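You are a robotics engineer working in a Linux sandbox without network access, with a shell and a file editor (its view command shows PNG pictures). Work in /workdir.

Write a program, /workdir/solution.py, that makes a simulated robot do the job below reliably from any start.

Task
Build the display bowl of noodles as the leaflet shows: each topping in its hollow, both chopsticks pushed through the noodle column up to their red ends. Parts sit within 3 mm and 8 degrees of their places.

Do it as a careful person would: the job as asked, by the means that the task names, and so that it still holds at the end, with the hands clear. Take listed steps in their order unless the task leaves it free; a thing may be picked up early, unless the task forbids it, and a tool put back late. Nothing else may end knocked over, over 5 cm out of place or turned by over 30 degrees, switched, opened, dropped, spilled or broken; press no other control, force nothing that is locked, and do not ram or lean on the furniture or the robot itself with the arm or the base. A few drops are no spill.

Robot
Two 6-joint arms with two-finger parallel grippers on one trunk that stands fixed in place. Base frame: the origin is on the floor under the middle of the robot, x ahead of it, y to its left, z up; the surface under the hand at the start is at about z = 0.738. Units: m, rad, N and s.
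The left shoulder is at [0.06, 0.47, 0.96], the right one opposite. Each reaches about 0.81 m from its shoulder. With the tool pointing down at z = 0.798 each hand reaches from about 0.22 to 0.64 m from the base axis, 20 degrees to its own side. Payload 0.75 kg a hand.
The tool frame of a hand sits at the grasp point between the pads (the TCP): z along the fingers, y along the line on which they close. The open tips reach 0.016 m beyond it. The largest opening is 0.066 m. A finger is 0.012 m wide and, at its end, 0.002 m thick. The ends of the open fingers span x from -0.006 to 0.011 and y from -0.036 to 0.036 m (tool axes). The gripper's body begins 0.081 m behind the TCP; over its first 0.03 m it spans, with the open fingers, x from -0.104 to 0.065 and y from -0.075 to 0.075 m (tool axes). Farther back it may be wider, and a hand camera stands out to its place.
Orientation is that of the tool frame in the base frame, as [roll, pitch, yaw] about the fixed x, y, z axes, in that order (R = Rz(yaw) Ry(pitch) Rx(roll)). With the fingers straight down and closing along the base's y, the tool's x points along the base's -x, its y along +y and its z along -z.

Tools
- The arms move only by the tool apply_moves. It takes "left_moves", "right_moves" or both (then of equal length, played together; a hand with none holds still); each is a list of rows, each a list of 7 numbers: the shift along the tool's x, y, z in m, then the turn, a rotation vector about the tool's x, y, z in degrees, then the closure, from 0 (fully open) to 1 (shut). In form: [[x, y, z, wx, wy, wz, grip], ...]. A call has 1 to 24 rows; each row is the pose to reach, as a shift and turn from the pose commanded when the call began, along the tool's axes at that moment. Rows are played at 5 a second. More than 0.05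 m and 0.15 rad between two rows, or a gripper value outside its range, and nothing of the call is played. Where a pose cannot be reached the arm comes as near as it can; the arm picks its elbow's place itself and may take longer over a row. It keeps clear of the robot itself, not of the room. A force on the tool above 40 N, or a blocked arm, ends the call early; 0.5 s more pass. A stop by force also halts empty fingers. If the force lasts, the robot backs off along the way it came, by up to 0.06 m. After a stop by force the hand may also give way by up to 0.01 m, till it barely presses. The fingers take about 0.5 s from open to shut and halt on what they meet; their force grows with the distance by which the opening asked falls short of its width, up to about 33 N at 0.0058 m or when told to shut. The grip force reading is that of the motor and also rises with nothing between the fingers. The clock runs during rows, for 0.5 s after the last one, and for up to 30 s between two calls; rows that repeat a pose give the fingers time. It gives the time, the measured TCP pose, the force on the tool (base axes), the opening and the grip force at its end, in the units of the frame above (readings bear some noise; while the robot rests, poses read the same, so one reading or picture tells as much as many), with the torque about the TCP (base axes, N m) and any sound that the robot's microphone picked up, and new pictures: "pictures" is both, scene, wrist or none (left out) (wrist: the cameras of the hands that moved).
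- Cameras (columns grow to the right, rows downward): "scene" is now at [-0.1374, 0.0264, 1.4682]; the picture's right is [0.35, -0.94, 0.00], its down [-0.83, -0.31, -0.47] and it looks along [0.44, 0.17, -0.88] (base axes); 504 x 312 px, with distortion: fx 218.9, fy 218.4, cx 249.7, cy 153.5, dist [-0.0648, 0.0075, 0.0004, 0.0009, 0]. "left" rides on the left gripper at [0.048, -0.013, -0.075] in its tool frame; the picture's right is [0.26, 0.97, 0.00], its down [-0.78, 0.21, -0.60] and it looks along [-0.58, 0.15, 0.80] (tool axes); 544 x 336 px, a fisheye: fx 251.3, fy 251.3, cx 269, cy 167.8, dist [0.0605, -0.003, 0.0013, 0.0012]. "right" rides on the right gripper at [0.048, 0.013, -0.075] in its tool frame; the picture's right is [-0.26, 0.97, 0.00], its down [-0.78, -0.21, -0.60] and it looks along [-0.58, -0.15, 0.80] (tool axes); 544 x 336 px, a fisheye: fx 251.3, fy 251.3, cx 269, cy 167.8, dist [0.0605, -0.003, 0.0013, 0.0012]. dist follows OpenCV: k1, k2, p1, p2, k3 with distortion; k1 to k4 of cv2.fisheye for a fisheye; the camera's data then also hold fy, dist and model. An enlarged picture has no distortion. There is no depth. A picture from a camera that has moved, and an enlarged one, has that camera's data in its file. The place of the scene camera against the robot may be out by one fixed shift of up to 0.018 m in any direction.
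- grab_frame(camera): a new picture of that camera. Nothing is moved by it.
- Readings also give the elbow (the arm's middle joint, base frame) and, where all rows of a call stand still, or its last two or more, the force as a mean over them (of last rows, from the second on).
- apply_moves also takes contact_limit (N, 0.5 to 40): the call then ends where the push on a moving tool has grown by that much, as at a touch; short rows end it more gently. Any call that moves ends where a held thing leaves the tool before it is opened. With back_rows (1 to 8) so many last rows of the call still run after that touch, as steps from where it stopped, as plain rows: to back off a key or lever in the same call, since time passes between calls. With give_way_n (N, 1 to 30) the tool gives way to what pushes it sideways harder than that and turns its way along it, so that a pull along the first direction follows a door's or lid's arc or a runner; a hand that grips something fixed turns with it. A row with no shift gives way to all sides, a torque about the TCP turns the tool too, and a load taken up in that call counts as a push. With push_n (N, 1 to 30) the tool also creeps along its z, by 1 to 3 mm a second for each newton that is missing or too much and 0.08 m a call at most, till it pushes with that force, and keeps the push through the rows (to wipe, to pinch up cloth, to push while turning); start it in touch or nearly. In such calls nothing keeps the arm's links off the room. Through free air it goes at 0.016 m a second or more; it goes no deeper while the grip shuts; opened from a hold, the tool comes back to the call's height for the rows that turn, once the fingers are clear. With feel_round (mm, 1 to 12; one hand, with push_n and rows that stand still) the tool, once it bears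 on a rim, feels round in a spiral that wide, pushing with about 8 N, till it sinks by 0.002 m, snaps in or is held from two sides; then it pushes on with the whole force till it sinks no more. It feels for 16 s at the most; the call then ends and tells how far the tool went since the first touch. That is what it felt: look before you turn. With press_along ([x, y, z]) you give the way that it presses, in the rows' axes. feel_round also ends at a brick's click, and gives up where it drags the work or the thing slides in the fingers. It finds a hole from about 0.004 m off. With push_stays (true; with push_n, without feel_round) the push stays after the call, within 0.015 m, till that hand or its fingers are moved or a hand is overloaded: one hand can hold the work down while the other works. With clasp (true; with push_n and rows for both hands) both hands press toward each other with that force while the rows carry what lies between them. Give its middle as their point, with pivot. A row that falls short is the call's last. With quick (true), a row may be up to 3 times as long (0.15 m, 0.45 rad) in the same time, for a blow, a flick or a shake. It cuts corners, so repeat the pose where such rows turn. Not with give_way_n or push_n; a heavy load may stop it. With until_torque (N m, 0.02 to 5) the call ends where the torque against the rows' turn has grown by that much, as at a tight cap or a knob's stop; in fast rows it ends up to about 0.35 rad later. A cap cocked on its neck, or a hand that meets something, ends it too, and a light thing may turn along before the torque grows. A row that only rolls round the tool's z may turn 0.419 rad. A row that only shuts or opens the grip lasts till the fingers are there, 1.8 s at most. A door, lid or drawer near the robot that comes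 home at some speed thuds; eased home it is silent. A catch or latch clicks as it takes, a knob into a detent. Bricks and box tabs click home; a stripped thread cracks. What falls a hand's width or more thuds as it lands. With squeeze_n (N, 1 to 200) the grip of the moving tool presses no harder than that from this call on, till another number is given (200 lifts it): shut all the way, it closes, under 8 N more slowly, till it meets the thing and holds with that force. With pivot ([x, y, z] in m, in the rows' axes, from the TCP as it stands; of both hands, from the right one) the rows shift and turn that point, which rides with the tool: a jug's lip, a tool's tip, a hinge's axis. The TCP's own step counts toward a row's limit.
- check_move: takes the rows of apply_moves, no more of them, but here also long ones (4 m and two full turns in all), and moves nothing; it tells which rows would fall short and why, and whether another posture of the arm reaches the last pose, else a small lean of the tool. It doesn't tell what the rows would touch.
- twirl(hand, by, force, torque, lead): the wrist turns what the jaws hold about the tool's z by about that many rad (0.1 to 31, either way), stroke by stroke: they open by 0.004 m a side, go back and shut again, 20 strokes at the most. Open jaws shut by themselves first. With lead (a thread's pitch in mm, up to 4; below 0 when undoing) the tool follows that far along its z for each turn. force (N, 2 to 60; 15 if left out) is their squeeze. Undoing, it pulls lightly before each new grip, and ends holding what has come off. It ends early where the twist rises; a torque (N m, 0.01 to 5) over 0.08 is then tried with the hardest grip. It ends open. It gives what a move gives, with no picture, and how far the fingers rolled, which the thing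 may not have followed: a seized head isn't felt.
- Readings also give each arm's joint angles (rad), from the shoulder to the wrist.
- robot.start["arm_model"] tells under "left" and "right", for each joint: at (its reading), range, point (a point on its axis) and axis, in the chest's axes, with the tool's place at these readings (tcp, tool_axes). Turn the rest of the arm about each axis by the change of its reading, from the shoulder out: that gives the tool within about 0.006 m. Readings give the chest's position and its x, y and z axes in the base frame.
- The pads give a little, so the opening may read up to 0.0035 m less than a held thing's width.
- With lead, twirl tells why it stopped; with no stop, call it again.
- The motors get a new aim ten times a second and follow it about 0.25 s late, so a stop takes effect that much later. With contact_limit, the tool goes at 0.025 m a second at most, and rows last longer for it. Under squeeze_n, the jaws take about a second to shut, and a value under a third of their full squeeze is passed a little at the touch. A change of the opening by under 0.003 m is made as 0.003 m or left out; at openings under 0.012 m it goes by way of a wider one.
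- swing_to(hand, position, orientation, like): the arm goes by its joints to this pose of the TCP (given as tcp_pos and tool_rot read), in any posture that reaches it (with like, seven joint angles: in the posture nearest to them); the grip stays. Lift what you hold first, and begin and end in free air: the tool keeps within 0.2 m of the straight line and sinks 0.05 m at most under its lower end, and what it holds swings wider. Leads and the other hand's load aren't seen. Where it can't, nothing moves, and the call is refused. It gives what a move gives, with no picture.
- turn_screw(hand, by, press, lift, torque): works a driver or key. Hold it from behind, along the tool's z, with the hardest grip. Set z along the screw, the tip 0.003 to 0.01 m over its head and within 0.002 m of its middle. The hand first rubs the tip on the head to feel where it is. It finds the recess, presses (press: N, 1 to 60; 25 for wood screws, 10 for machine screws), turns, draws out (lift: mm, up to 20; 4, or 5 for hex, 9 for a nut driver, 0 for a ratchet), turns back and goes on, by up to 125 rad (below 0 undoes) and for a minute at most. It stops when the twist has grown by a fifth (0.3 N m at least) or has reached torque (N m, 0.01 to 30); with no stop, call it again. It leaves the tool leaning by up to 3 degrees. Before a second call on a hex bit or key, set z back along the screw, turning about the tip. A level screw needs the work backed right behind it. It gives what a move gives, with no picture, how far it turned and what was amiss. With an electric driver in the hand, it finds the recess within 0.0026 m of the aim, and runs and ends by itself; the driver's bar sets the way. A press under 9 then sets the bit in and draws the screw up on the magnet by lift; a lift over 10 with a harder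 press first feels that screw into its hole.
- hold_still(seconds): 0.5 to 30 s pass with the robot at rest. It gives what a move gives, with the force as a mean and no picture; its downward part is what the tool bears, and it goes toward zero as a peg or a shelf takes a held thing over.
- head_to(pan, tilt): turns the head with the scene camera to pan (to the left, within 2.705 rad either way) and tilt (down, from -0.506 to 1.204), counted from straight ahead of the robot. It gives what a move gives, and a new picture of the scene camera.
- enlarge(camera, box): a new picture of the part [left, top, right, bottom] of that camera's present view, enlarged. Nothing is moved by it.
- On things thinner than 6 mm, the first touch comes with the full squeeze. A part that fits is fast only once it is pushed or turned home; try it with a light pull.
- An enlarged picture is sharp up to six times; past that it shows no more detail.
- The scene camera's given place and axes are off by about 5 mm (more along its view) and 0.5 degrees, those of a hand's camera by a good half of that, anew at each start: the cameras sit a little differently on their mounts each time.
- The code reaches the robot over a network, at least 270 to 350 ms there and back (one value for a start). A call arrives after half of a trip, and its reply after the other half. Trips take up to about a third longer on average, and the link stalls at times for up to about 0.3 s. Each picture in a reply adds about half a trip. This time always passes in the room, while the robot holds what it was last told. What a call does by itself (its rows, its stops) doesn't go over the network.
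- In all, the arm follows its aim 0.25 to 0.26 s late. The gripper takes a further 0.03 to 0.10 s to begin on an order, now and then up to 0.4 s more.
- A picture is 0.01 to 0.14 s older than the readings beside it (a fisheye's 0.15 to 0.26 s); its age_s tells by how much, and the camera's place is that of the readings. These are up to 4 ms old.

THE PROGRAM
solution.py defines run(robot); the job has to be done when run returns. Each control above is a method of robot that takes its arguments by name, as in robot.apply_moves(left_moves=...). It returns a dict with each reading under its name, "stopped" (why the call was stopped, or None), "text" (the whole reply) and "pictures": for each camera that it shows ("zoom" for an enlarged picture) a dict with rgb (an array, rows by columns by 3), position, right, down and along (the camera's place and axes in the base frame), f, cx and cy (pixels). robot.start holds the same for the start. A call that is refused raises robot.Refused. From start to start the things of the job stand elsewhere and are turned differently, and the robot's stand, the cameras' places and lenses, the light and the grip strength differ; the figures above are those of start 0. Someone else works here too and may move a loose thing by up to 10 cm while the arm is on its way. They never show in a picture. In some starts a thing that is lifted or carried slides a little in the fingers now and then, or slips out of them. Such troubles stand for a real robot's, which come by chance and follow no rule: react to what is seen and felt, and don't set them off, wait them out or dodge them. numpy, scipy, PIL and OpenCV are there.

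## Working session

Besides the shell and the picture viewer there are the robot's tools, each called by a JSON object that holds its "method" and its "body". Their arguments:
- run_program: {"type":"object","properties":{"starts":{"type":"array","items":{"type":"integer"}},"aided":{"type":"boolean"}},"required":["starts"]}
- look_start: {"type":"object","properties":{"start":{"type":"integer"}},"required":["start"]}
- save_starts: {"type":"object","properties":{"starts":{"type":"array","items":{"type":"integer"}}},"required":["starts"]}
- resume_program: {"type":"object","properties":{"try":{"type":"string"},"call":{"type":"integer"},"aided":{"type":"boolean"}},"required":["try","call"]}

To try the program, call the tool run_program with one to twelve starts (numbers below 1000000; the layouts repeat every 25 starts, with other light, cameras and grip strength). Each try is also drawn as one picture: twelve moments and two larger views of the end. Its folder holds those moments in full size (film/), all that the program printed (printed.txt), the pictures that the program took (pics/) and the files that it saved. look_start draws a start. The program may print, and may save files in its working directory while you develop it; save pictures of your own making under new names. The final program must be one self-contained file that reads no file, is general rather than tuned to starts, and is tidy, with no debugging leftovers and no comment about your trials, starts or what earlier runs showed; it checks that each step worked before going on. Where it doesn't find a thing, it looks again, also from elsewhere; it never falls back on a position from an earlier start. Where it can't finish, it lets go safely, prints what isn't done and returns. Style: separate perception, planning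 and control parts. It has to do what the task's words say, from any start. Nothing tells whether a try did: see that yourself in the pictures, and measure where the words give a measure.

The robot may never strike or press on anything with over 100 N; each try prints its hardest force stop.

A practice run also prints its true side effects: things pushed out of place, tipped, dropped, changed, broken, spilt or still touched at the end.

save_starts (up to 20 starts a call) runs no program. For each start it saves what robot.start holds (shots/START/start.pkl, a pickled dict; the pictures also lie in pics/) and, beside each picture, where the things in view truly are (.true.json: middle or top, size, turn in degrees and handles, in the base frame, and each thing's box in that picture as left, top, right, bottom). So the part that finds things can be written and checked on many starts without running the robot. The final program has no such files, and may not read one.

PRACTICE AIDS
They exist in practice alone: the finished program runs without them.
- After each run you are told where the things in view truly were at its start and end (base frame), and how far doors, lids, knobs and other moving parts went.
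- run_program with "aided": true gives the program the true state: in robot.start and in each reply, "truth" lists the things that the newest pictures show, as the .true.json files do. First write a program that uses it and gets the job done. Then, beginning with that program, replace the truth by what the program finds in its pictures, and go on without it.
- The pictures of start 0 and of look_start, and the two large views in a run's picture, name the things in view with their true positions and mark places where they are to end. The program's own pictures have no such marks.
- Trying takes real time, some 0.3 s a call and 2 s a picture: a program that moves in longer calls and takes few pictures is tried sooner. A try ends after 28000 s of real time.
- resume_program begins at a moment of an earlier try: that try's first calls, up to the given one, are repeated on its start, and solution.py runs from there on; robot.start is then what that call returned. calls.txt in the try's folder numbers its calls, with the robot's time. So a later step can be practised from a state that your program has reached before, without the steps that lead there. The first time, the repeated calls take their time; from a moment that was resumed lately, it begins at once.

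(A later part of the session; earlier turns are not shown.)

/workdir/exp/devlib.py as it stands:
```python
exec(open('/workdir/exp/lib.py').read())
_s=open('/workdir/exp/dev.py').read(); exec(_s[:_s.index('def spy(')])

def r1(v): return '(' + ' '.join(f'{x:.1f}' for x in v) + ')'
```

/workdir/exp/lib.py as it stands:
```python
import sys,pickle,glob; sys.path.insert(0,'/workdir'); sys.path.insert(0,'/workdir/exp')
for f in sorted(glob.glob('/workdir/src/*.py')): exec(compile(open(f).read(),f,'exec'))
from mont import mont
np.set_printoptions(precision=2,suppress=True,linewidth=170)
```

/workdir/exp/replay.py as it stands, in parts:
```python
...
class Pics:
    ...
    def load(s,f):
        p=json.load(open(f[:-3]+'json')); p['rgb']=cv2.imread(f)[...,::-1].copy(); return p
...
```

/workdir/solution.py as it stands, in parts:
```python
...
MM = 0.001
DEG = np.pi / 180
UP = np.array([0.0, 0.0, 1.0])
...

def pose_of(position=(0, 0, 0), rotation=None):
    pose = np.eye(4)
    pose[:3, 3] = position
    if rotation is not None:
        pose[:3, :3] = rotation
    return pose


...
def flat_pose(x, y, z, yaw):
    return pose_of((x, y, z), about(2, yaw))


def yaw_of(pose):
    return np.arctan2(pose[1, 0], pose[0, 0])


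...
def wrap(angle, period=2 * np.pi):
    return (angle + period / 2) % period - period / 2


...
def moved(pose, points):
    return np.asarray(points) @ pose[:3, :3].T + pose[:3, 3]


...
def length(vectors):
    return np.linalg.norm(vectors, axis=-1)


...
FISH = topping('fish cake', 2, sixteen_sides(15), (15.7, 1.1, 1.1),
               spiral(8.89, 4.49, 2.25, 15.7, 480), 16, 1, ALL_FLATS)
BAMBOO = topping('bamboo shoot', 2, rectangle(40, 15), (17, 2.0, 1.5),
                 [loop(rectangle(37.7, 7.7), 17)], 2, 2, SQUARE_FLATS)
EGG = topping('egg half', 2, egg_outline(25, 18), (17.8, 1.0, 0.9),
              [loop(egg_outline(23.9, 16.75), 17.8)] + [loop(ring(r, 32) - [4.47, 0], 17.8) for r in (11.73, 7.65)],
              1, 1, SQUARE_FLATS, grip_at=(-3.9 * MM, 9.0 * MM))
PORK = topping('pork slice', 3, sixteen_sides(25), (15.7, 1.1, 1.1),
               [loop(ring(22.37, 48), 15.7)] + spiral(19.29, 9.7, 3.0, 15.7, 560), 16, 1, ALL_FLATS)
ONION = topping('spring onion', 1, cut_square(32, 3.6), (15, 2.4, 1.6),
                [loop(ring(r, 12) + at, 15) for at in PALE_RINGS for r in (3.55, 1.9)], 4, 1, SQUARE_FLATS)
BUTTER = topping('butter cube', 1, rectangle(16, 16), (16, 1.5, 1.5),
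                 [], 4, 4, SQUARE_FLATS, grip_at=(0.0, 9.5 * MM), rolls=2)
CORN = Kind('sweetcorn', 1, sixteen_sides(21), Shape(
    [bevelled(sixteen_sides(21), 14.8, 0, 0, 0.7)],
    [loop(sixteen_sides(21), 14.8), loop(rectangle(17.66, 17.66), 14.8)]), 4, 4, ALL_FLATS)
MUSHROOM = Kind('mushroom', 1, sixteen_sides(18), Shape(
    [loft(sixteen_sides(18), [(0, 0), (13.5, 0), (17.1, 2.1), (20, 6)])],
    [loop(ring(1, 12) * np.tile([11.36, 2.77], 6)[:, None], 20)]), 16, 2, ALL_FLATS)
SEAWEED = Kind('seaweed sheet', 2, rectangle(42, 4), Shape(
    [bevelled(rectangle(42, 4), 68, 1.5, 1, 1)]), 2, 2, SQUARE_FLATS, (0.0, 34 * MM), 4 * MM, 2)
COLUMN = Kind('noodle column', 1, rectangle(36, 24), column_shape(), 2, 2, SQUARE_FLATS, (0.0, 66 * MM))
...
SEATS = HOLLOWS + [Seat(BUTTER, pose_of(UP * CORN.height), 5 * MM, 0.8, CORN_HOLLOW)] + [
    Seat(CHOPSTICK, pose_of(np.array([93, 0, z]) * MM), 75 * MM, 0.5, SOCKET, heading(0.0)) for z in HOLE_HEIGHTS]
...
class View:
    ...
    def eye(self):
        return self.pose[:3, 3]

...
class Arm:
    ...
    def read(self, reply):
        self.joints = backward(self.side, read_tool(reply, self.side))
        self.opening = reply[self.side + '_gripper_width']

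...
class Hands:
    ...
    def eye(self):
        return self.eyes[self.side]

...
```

View /tmp/ends.png

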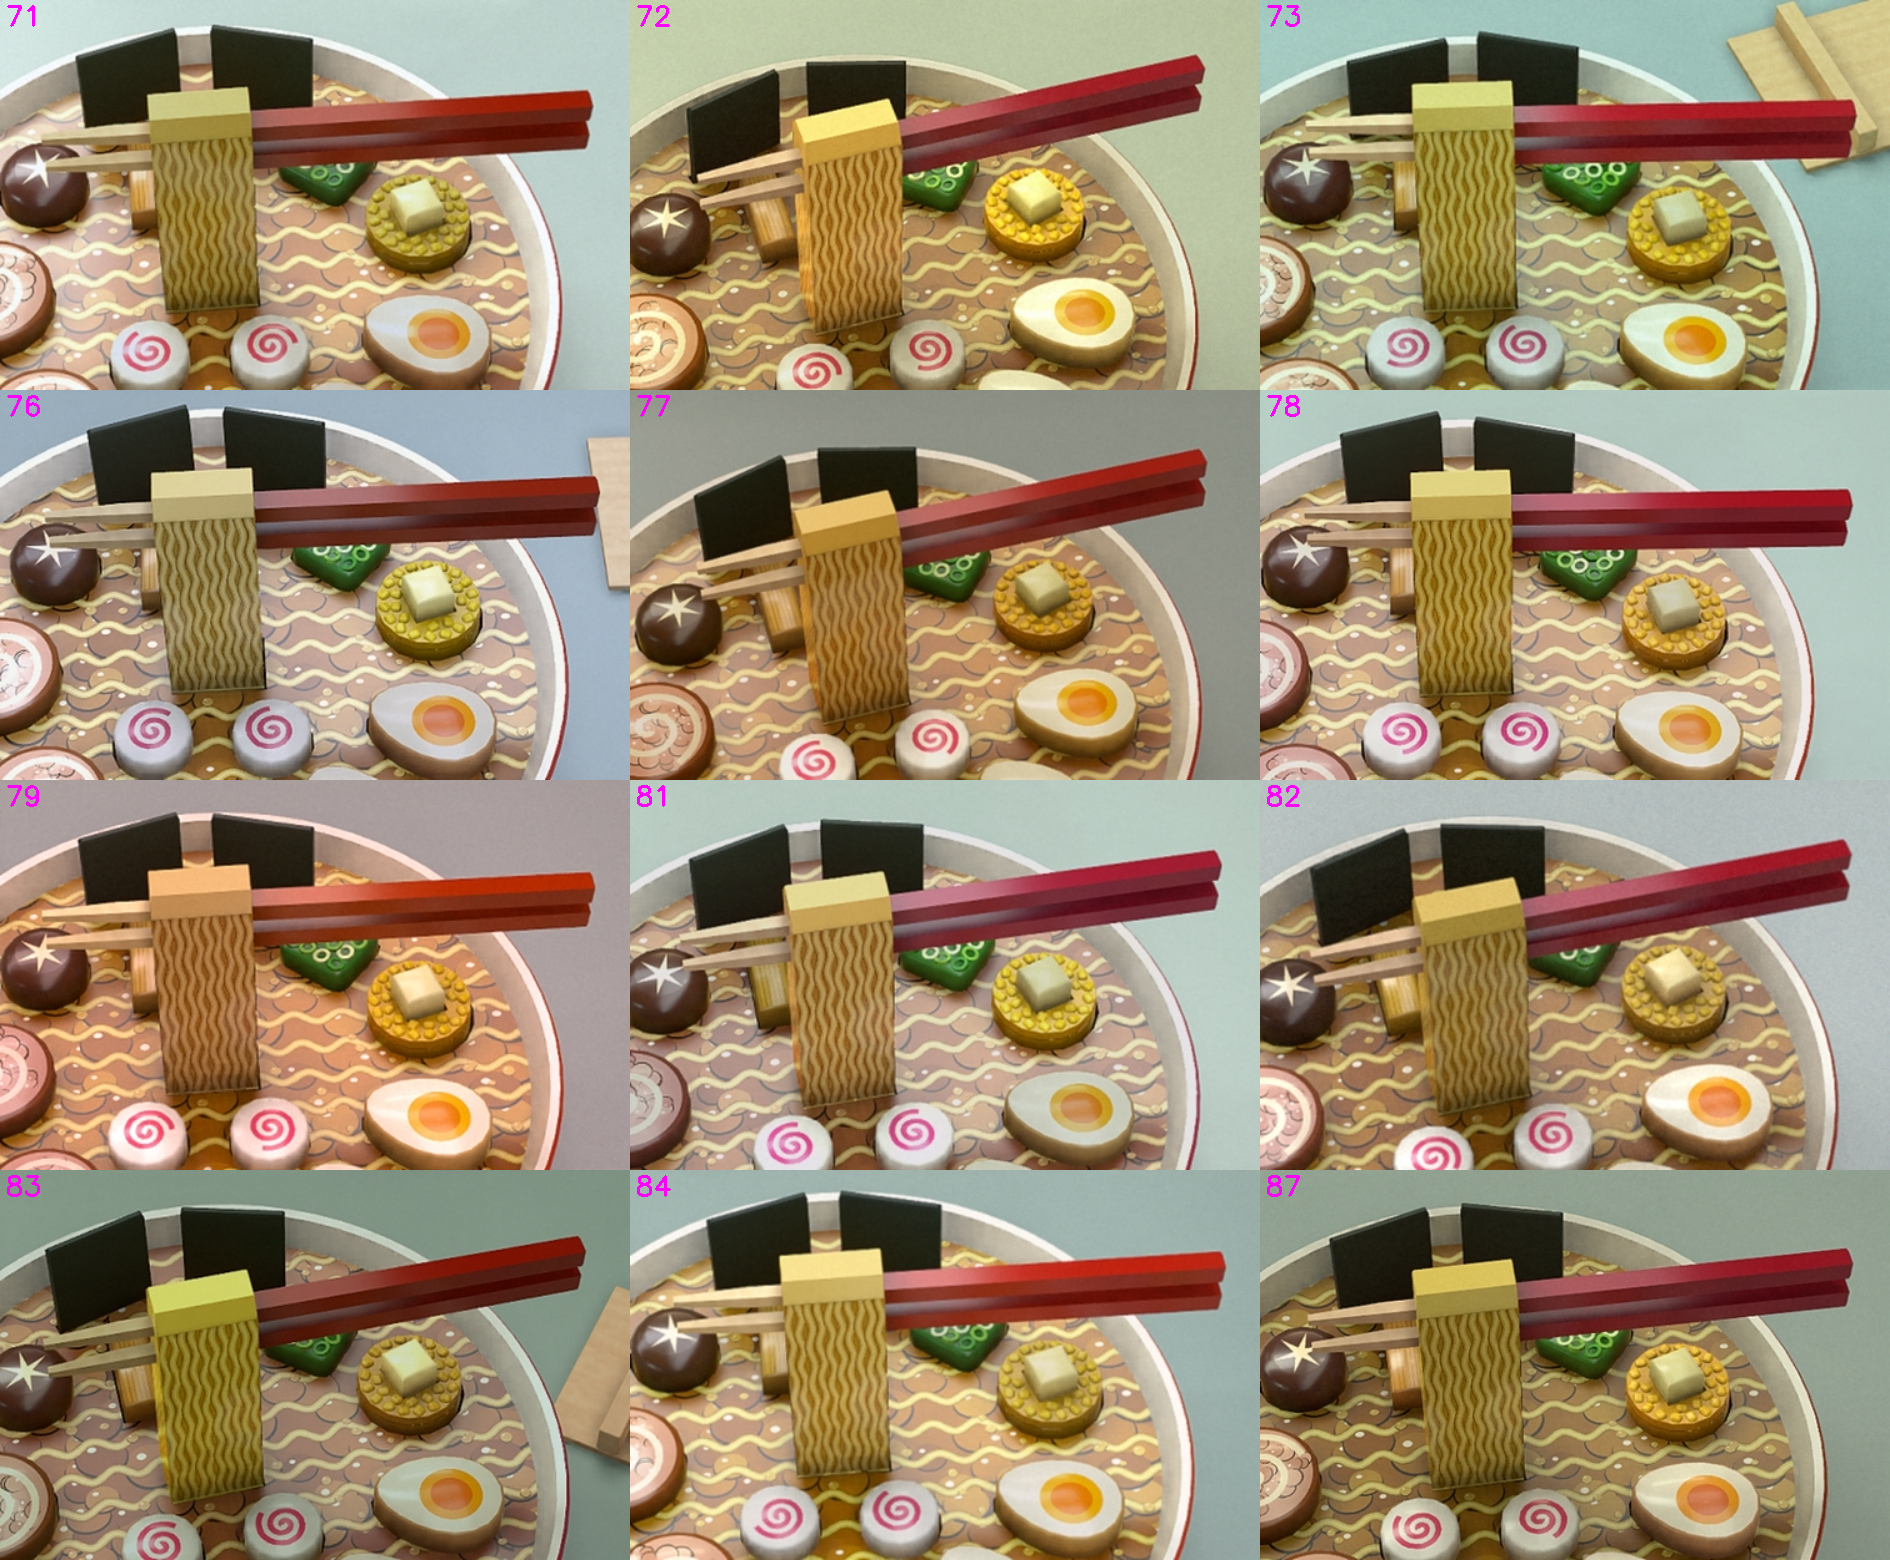

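```bash
cd /workdir && python3 - <<'E'
import glob,cv2,numpy as np,json
rows=[]
for s in (71,76,82):
    fs=[f for f in sorted(glob.glob(f'runs/043_start{s}/pics/*_zoom.png'))[-9:] if json.load(open(f[:-3]+'json'))['position'][2]<1.3][-4:]
    ims=[]
    for f in fs:
        im=cv2.imread(f); k=440/max(im.shape[:2]); im=cv2.resize(im,None,fx=k,fy=k); c=np.zeros((440,440,3),np.uint8); c[:im.shape[0],:im.shape[1]]=im[:440,:440]
        cv2.putText(c,f'{s} '+f.split('/')[-1][:3],(5,25),0,0.8,(255,0,255),2); ims.append(c)
    rows.append(np.hstack(ims+[np.zeros((440,440,3),np.uint8)]*(4-len(ims))))
cv2.imwrite('/tmp/bam.png',np.vstack(rows))
E
cat > exp/t_a4.py <<'E'
exec(open('/workdir/exp/devlib.py').read())
D={71:"353 51 780 -84;P 266 52 812;P 291 111 812;P 351 138 812;E 287 -5 813 40;E 331 -32 813 74;F 325 28 812;F 323 73 812;M 407 121 814;C 388 -31 812 -158;U 388 -30 823 112;O 420 6 812 56;B 409 79 812 6;S 452 32 824 -101;S 446 87 824 -68;N 361 52 855 96",
72:"361 19 788 -73;P 341 104 819;P 288 66 819;P 276 3 819;E 308 -49 820 52;E 355 -67 820 86;F 338 -9 819;F 327 36 819;M 400 99 822;C 411 -54 819 125;U 412 -54 830 35;O 436 -12 819 67;B 419 29 820 16;B 410 57 820 17;S 444 72 831 -57;S 459 21 831 91",
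73:"400 34 785 -87;P 314 39 817;P 342 98 817;P 403 121 817;E 333 -18 817 37;E 374 -48 817 71;F 371 58 817;F 372 13 817;M 458 102 819;C 431 -49 816 -70;U 432 -49 827 -160;O 465 -15 817 -37;B 458 59 817 -176;B 459 29 817 -177;S 494 65 828 109;S 498 12 828 78",
76:"345 46 782 -87;P 258 50 814;P 285 110 814;P 346 133 814;E 277 -7 815 37;E 319 -36 815 72;F 315 70 814;F 316 25 814;M 401 115 816;C 376 -37 814 20;U 377 -36 825 110;O 410 -3 814 -37;B 402 72 814 3;S 440 80 826 -71;S 443 25 826 -103;N 353 47 857 -87",
77:"363 43 786 -74;P 291 91 818;P 345 128 818;P 278 28 818;E 309 -24 819 51;E 356 -42 819 86;F 329 61 818;F 340 16 818;M 404 122 820;C 413 -30 818 -147;U 413 -30 829 33;O 438 11 818 -114;B 413 81 818 16;B 422 52 818 16;S 448 97 830 -56;S 463 44 830 -90",
78:"390 10 775 -87;P 332 73 807;P 392 97 807;P 303 14 807;E 363 -72 808 72;E 321 -42 808 37;F 361 34 807;F 361 -12 807;M 448 77 809;C 420 -73 807 -71;U 420 -73 818 109;O 454 -40 807 -127;B 448 4 807 -178;B 447 34 807 -177;S 487 -13 819 -103;S 486 41 819 -71",
79:"373 29 788 -85;P 311 89 820;P 371 115 820;P 286 29 820;E 307 -27 821 40;E 350 -54 821 74;F 343 52 820;F 345 6 820;M 427 99 822;C 407 -53 820 112;U 407 -52 831 -158;O 440 -17 820 145;B 432 26 820 5;B 429 56 820 5;S 470 10 832 80;S 466 64 832 111",
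81:"363 24 775 -79;P 352 110 807;P 295 79 807;P 276 16 807;E 303 -38 808 46;E 347 -61 808 80;F 331 45 807;F 337 -1 807;M 410 100 809;C 405 -53 807 118;U 406 -53 818 -62;O 433 -15 807 -29;B 416 57 807 11;B 421 28 807 -169;S 462 16 819 -94;S 452 69 819 118",
82:"340 21 780 -75;P 254 7 812;P 269 70 812;P 324 106 812;E 285 -45 812 50;E 331 -65 812 84;F 306 38 812;F 316 -7 812;M 382 99 814;C 387 -54 811 122;U 387 -53 822 122;O 414 -13 812 155;B 390 57 812 15;S 439 19 824 88;S 426 72 823 121;N 348 23 855 105",
83:"338 31 773 -77;P 268 82 804;P 323 117 804;P 251 19 804;E 281 -34 805 48;E 327 -55 805 83;F 304 50 804;F 314 5 804;M 382 107 807;C 384 -45 804 -150;U 384 -45 815 30;O 411 -5 804 -27;B 396 37 805 13;B 389 65 805 13;S 438 26 816 -93;S 426 80 816 119",
84:"366 27 790 -84;P 363 114 821;P 304 88 821;P 279 28 821;E 300 -28 822 40;E 343 -56 822 75;F 335 51 821;F 338 5 821;M 420 98 824;C 400 -54 821 -68;U 400 -54 832 22;O 433 -18 821 -34;B 422 56 822 -174;B 425 26 822 6;S 464 10 833 80;S 459 64 833 112",
87:"356 14 781 -82;P 269 11 812;P 350 101 812;P 292 73 812;E 336 -70 813 77;E 292 -44 813 43;F 325 36 812;F 329 -10 812;M 408 87 815;C 394 -66 812 -65;U 394 -65 823 -65;O 425 -28 812 -32;B 411 45 813 -172;B 415 15 813 8;S 448 55 824 -66;S 455 1 824 -98"}
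K=dict(P=PORK,E=EGG,F=FISH,M=MUSHROOM,C=CORN,U=BUTTER,O=ONION,B=BAMBOO,S=SEAWEED,N=COLUMN)
for s,d in D.items():
    a,*rest=d.split(';'); b=np.array(a.split(),float); B=flat_pose(b[0]*MM,b[1]*MM,(b[2]-42.5+71.3)*MM,b[3]*DEG); out=[]
    for r in rest:
        k,*v=r.split(); k=K[k]; v=np.array(v,float)
        homes=[B@(x.host.home if x.host else np.eye(4))@x.home for x in SEATS if x.kind is k]
        h=min(homes,key=lambda h:length(h[:2,3]/MM-v[:2]))
        e=v[:3]-moved(h,UP*k.height/2)/MM
        out.append((length(e[:2]),abs(e[2]),abs(wrap(v[3]*DEG-yaw_of(h),2*np.pi/k.turns))/DEG if len(v)>3 else 0))
    print(s,'worst across %.1f mm, height %.1f mm, turn %.1f deg'%tuple(np.max(out,0)))
E
python3 exp/t_a4.py; cmp solution.py runs/043_start71/solution.py && echo "solution.py is the one that ran"; grep -v "^Looking\|^Done" runs/043_*/printed.txt | head
```

```text
71 worst across 1.6 mm, height 1.4 mm, turn 1.1 deg
72 worst across 2.5 mm, height 0.7 mm, turn 1.2 deg
73 worst across 2.0 mm, height 0.7 mm, turn 1.1 deg
76 worst across 2.7 mm, height 1.4 mm, turn 0.9 deg
77 worst across 2.6 mm, height 1.4 mm, turn 1.9 deg
78 worst across 1.9 mm, height 1.4 mm, turn 1.0 deg
79 worst across 2.1 mm, height 1.4 mm, turn 1.1 deg
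81 worst across 2.4 mm, height 1.4 mm, turn 1.1 deg
82 worst across 1.9 mm, height 0.7 mm, turn 0.9 deg
83 worst across 2.1 mm, height 0.7 mm, turn 0.9 deg
84 worst across 1.7 mm, height 0.7 mm, turn 0.9 deg
87 worst across 2.2 mm, height 0.7 mm, turn 0.1 deg
solution.py is the one that ran
```

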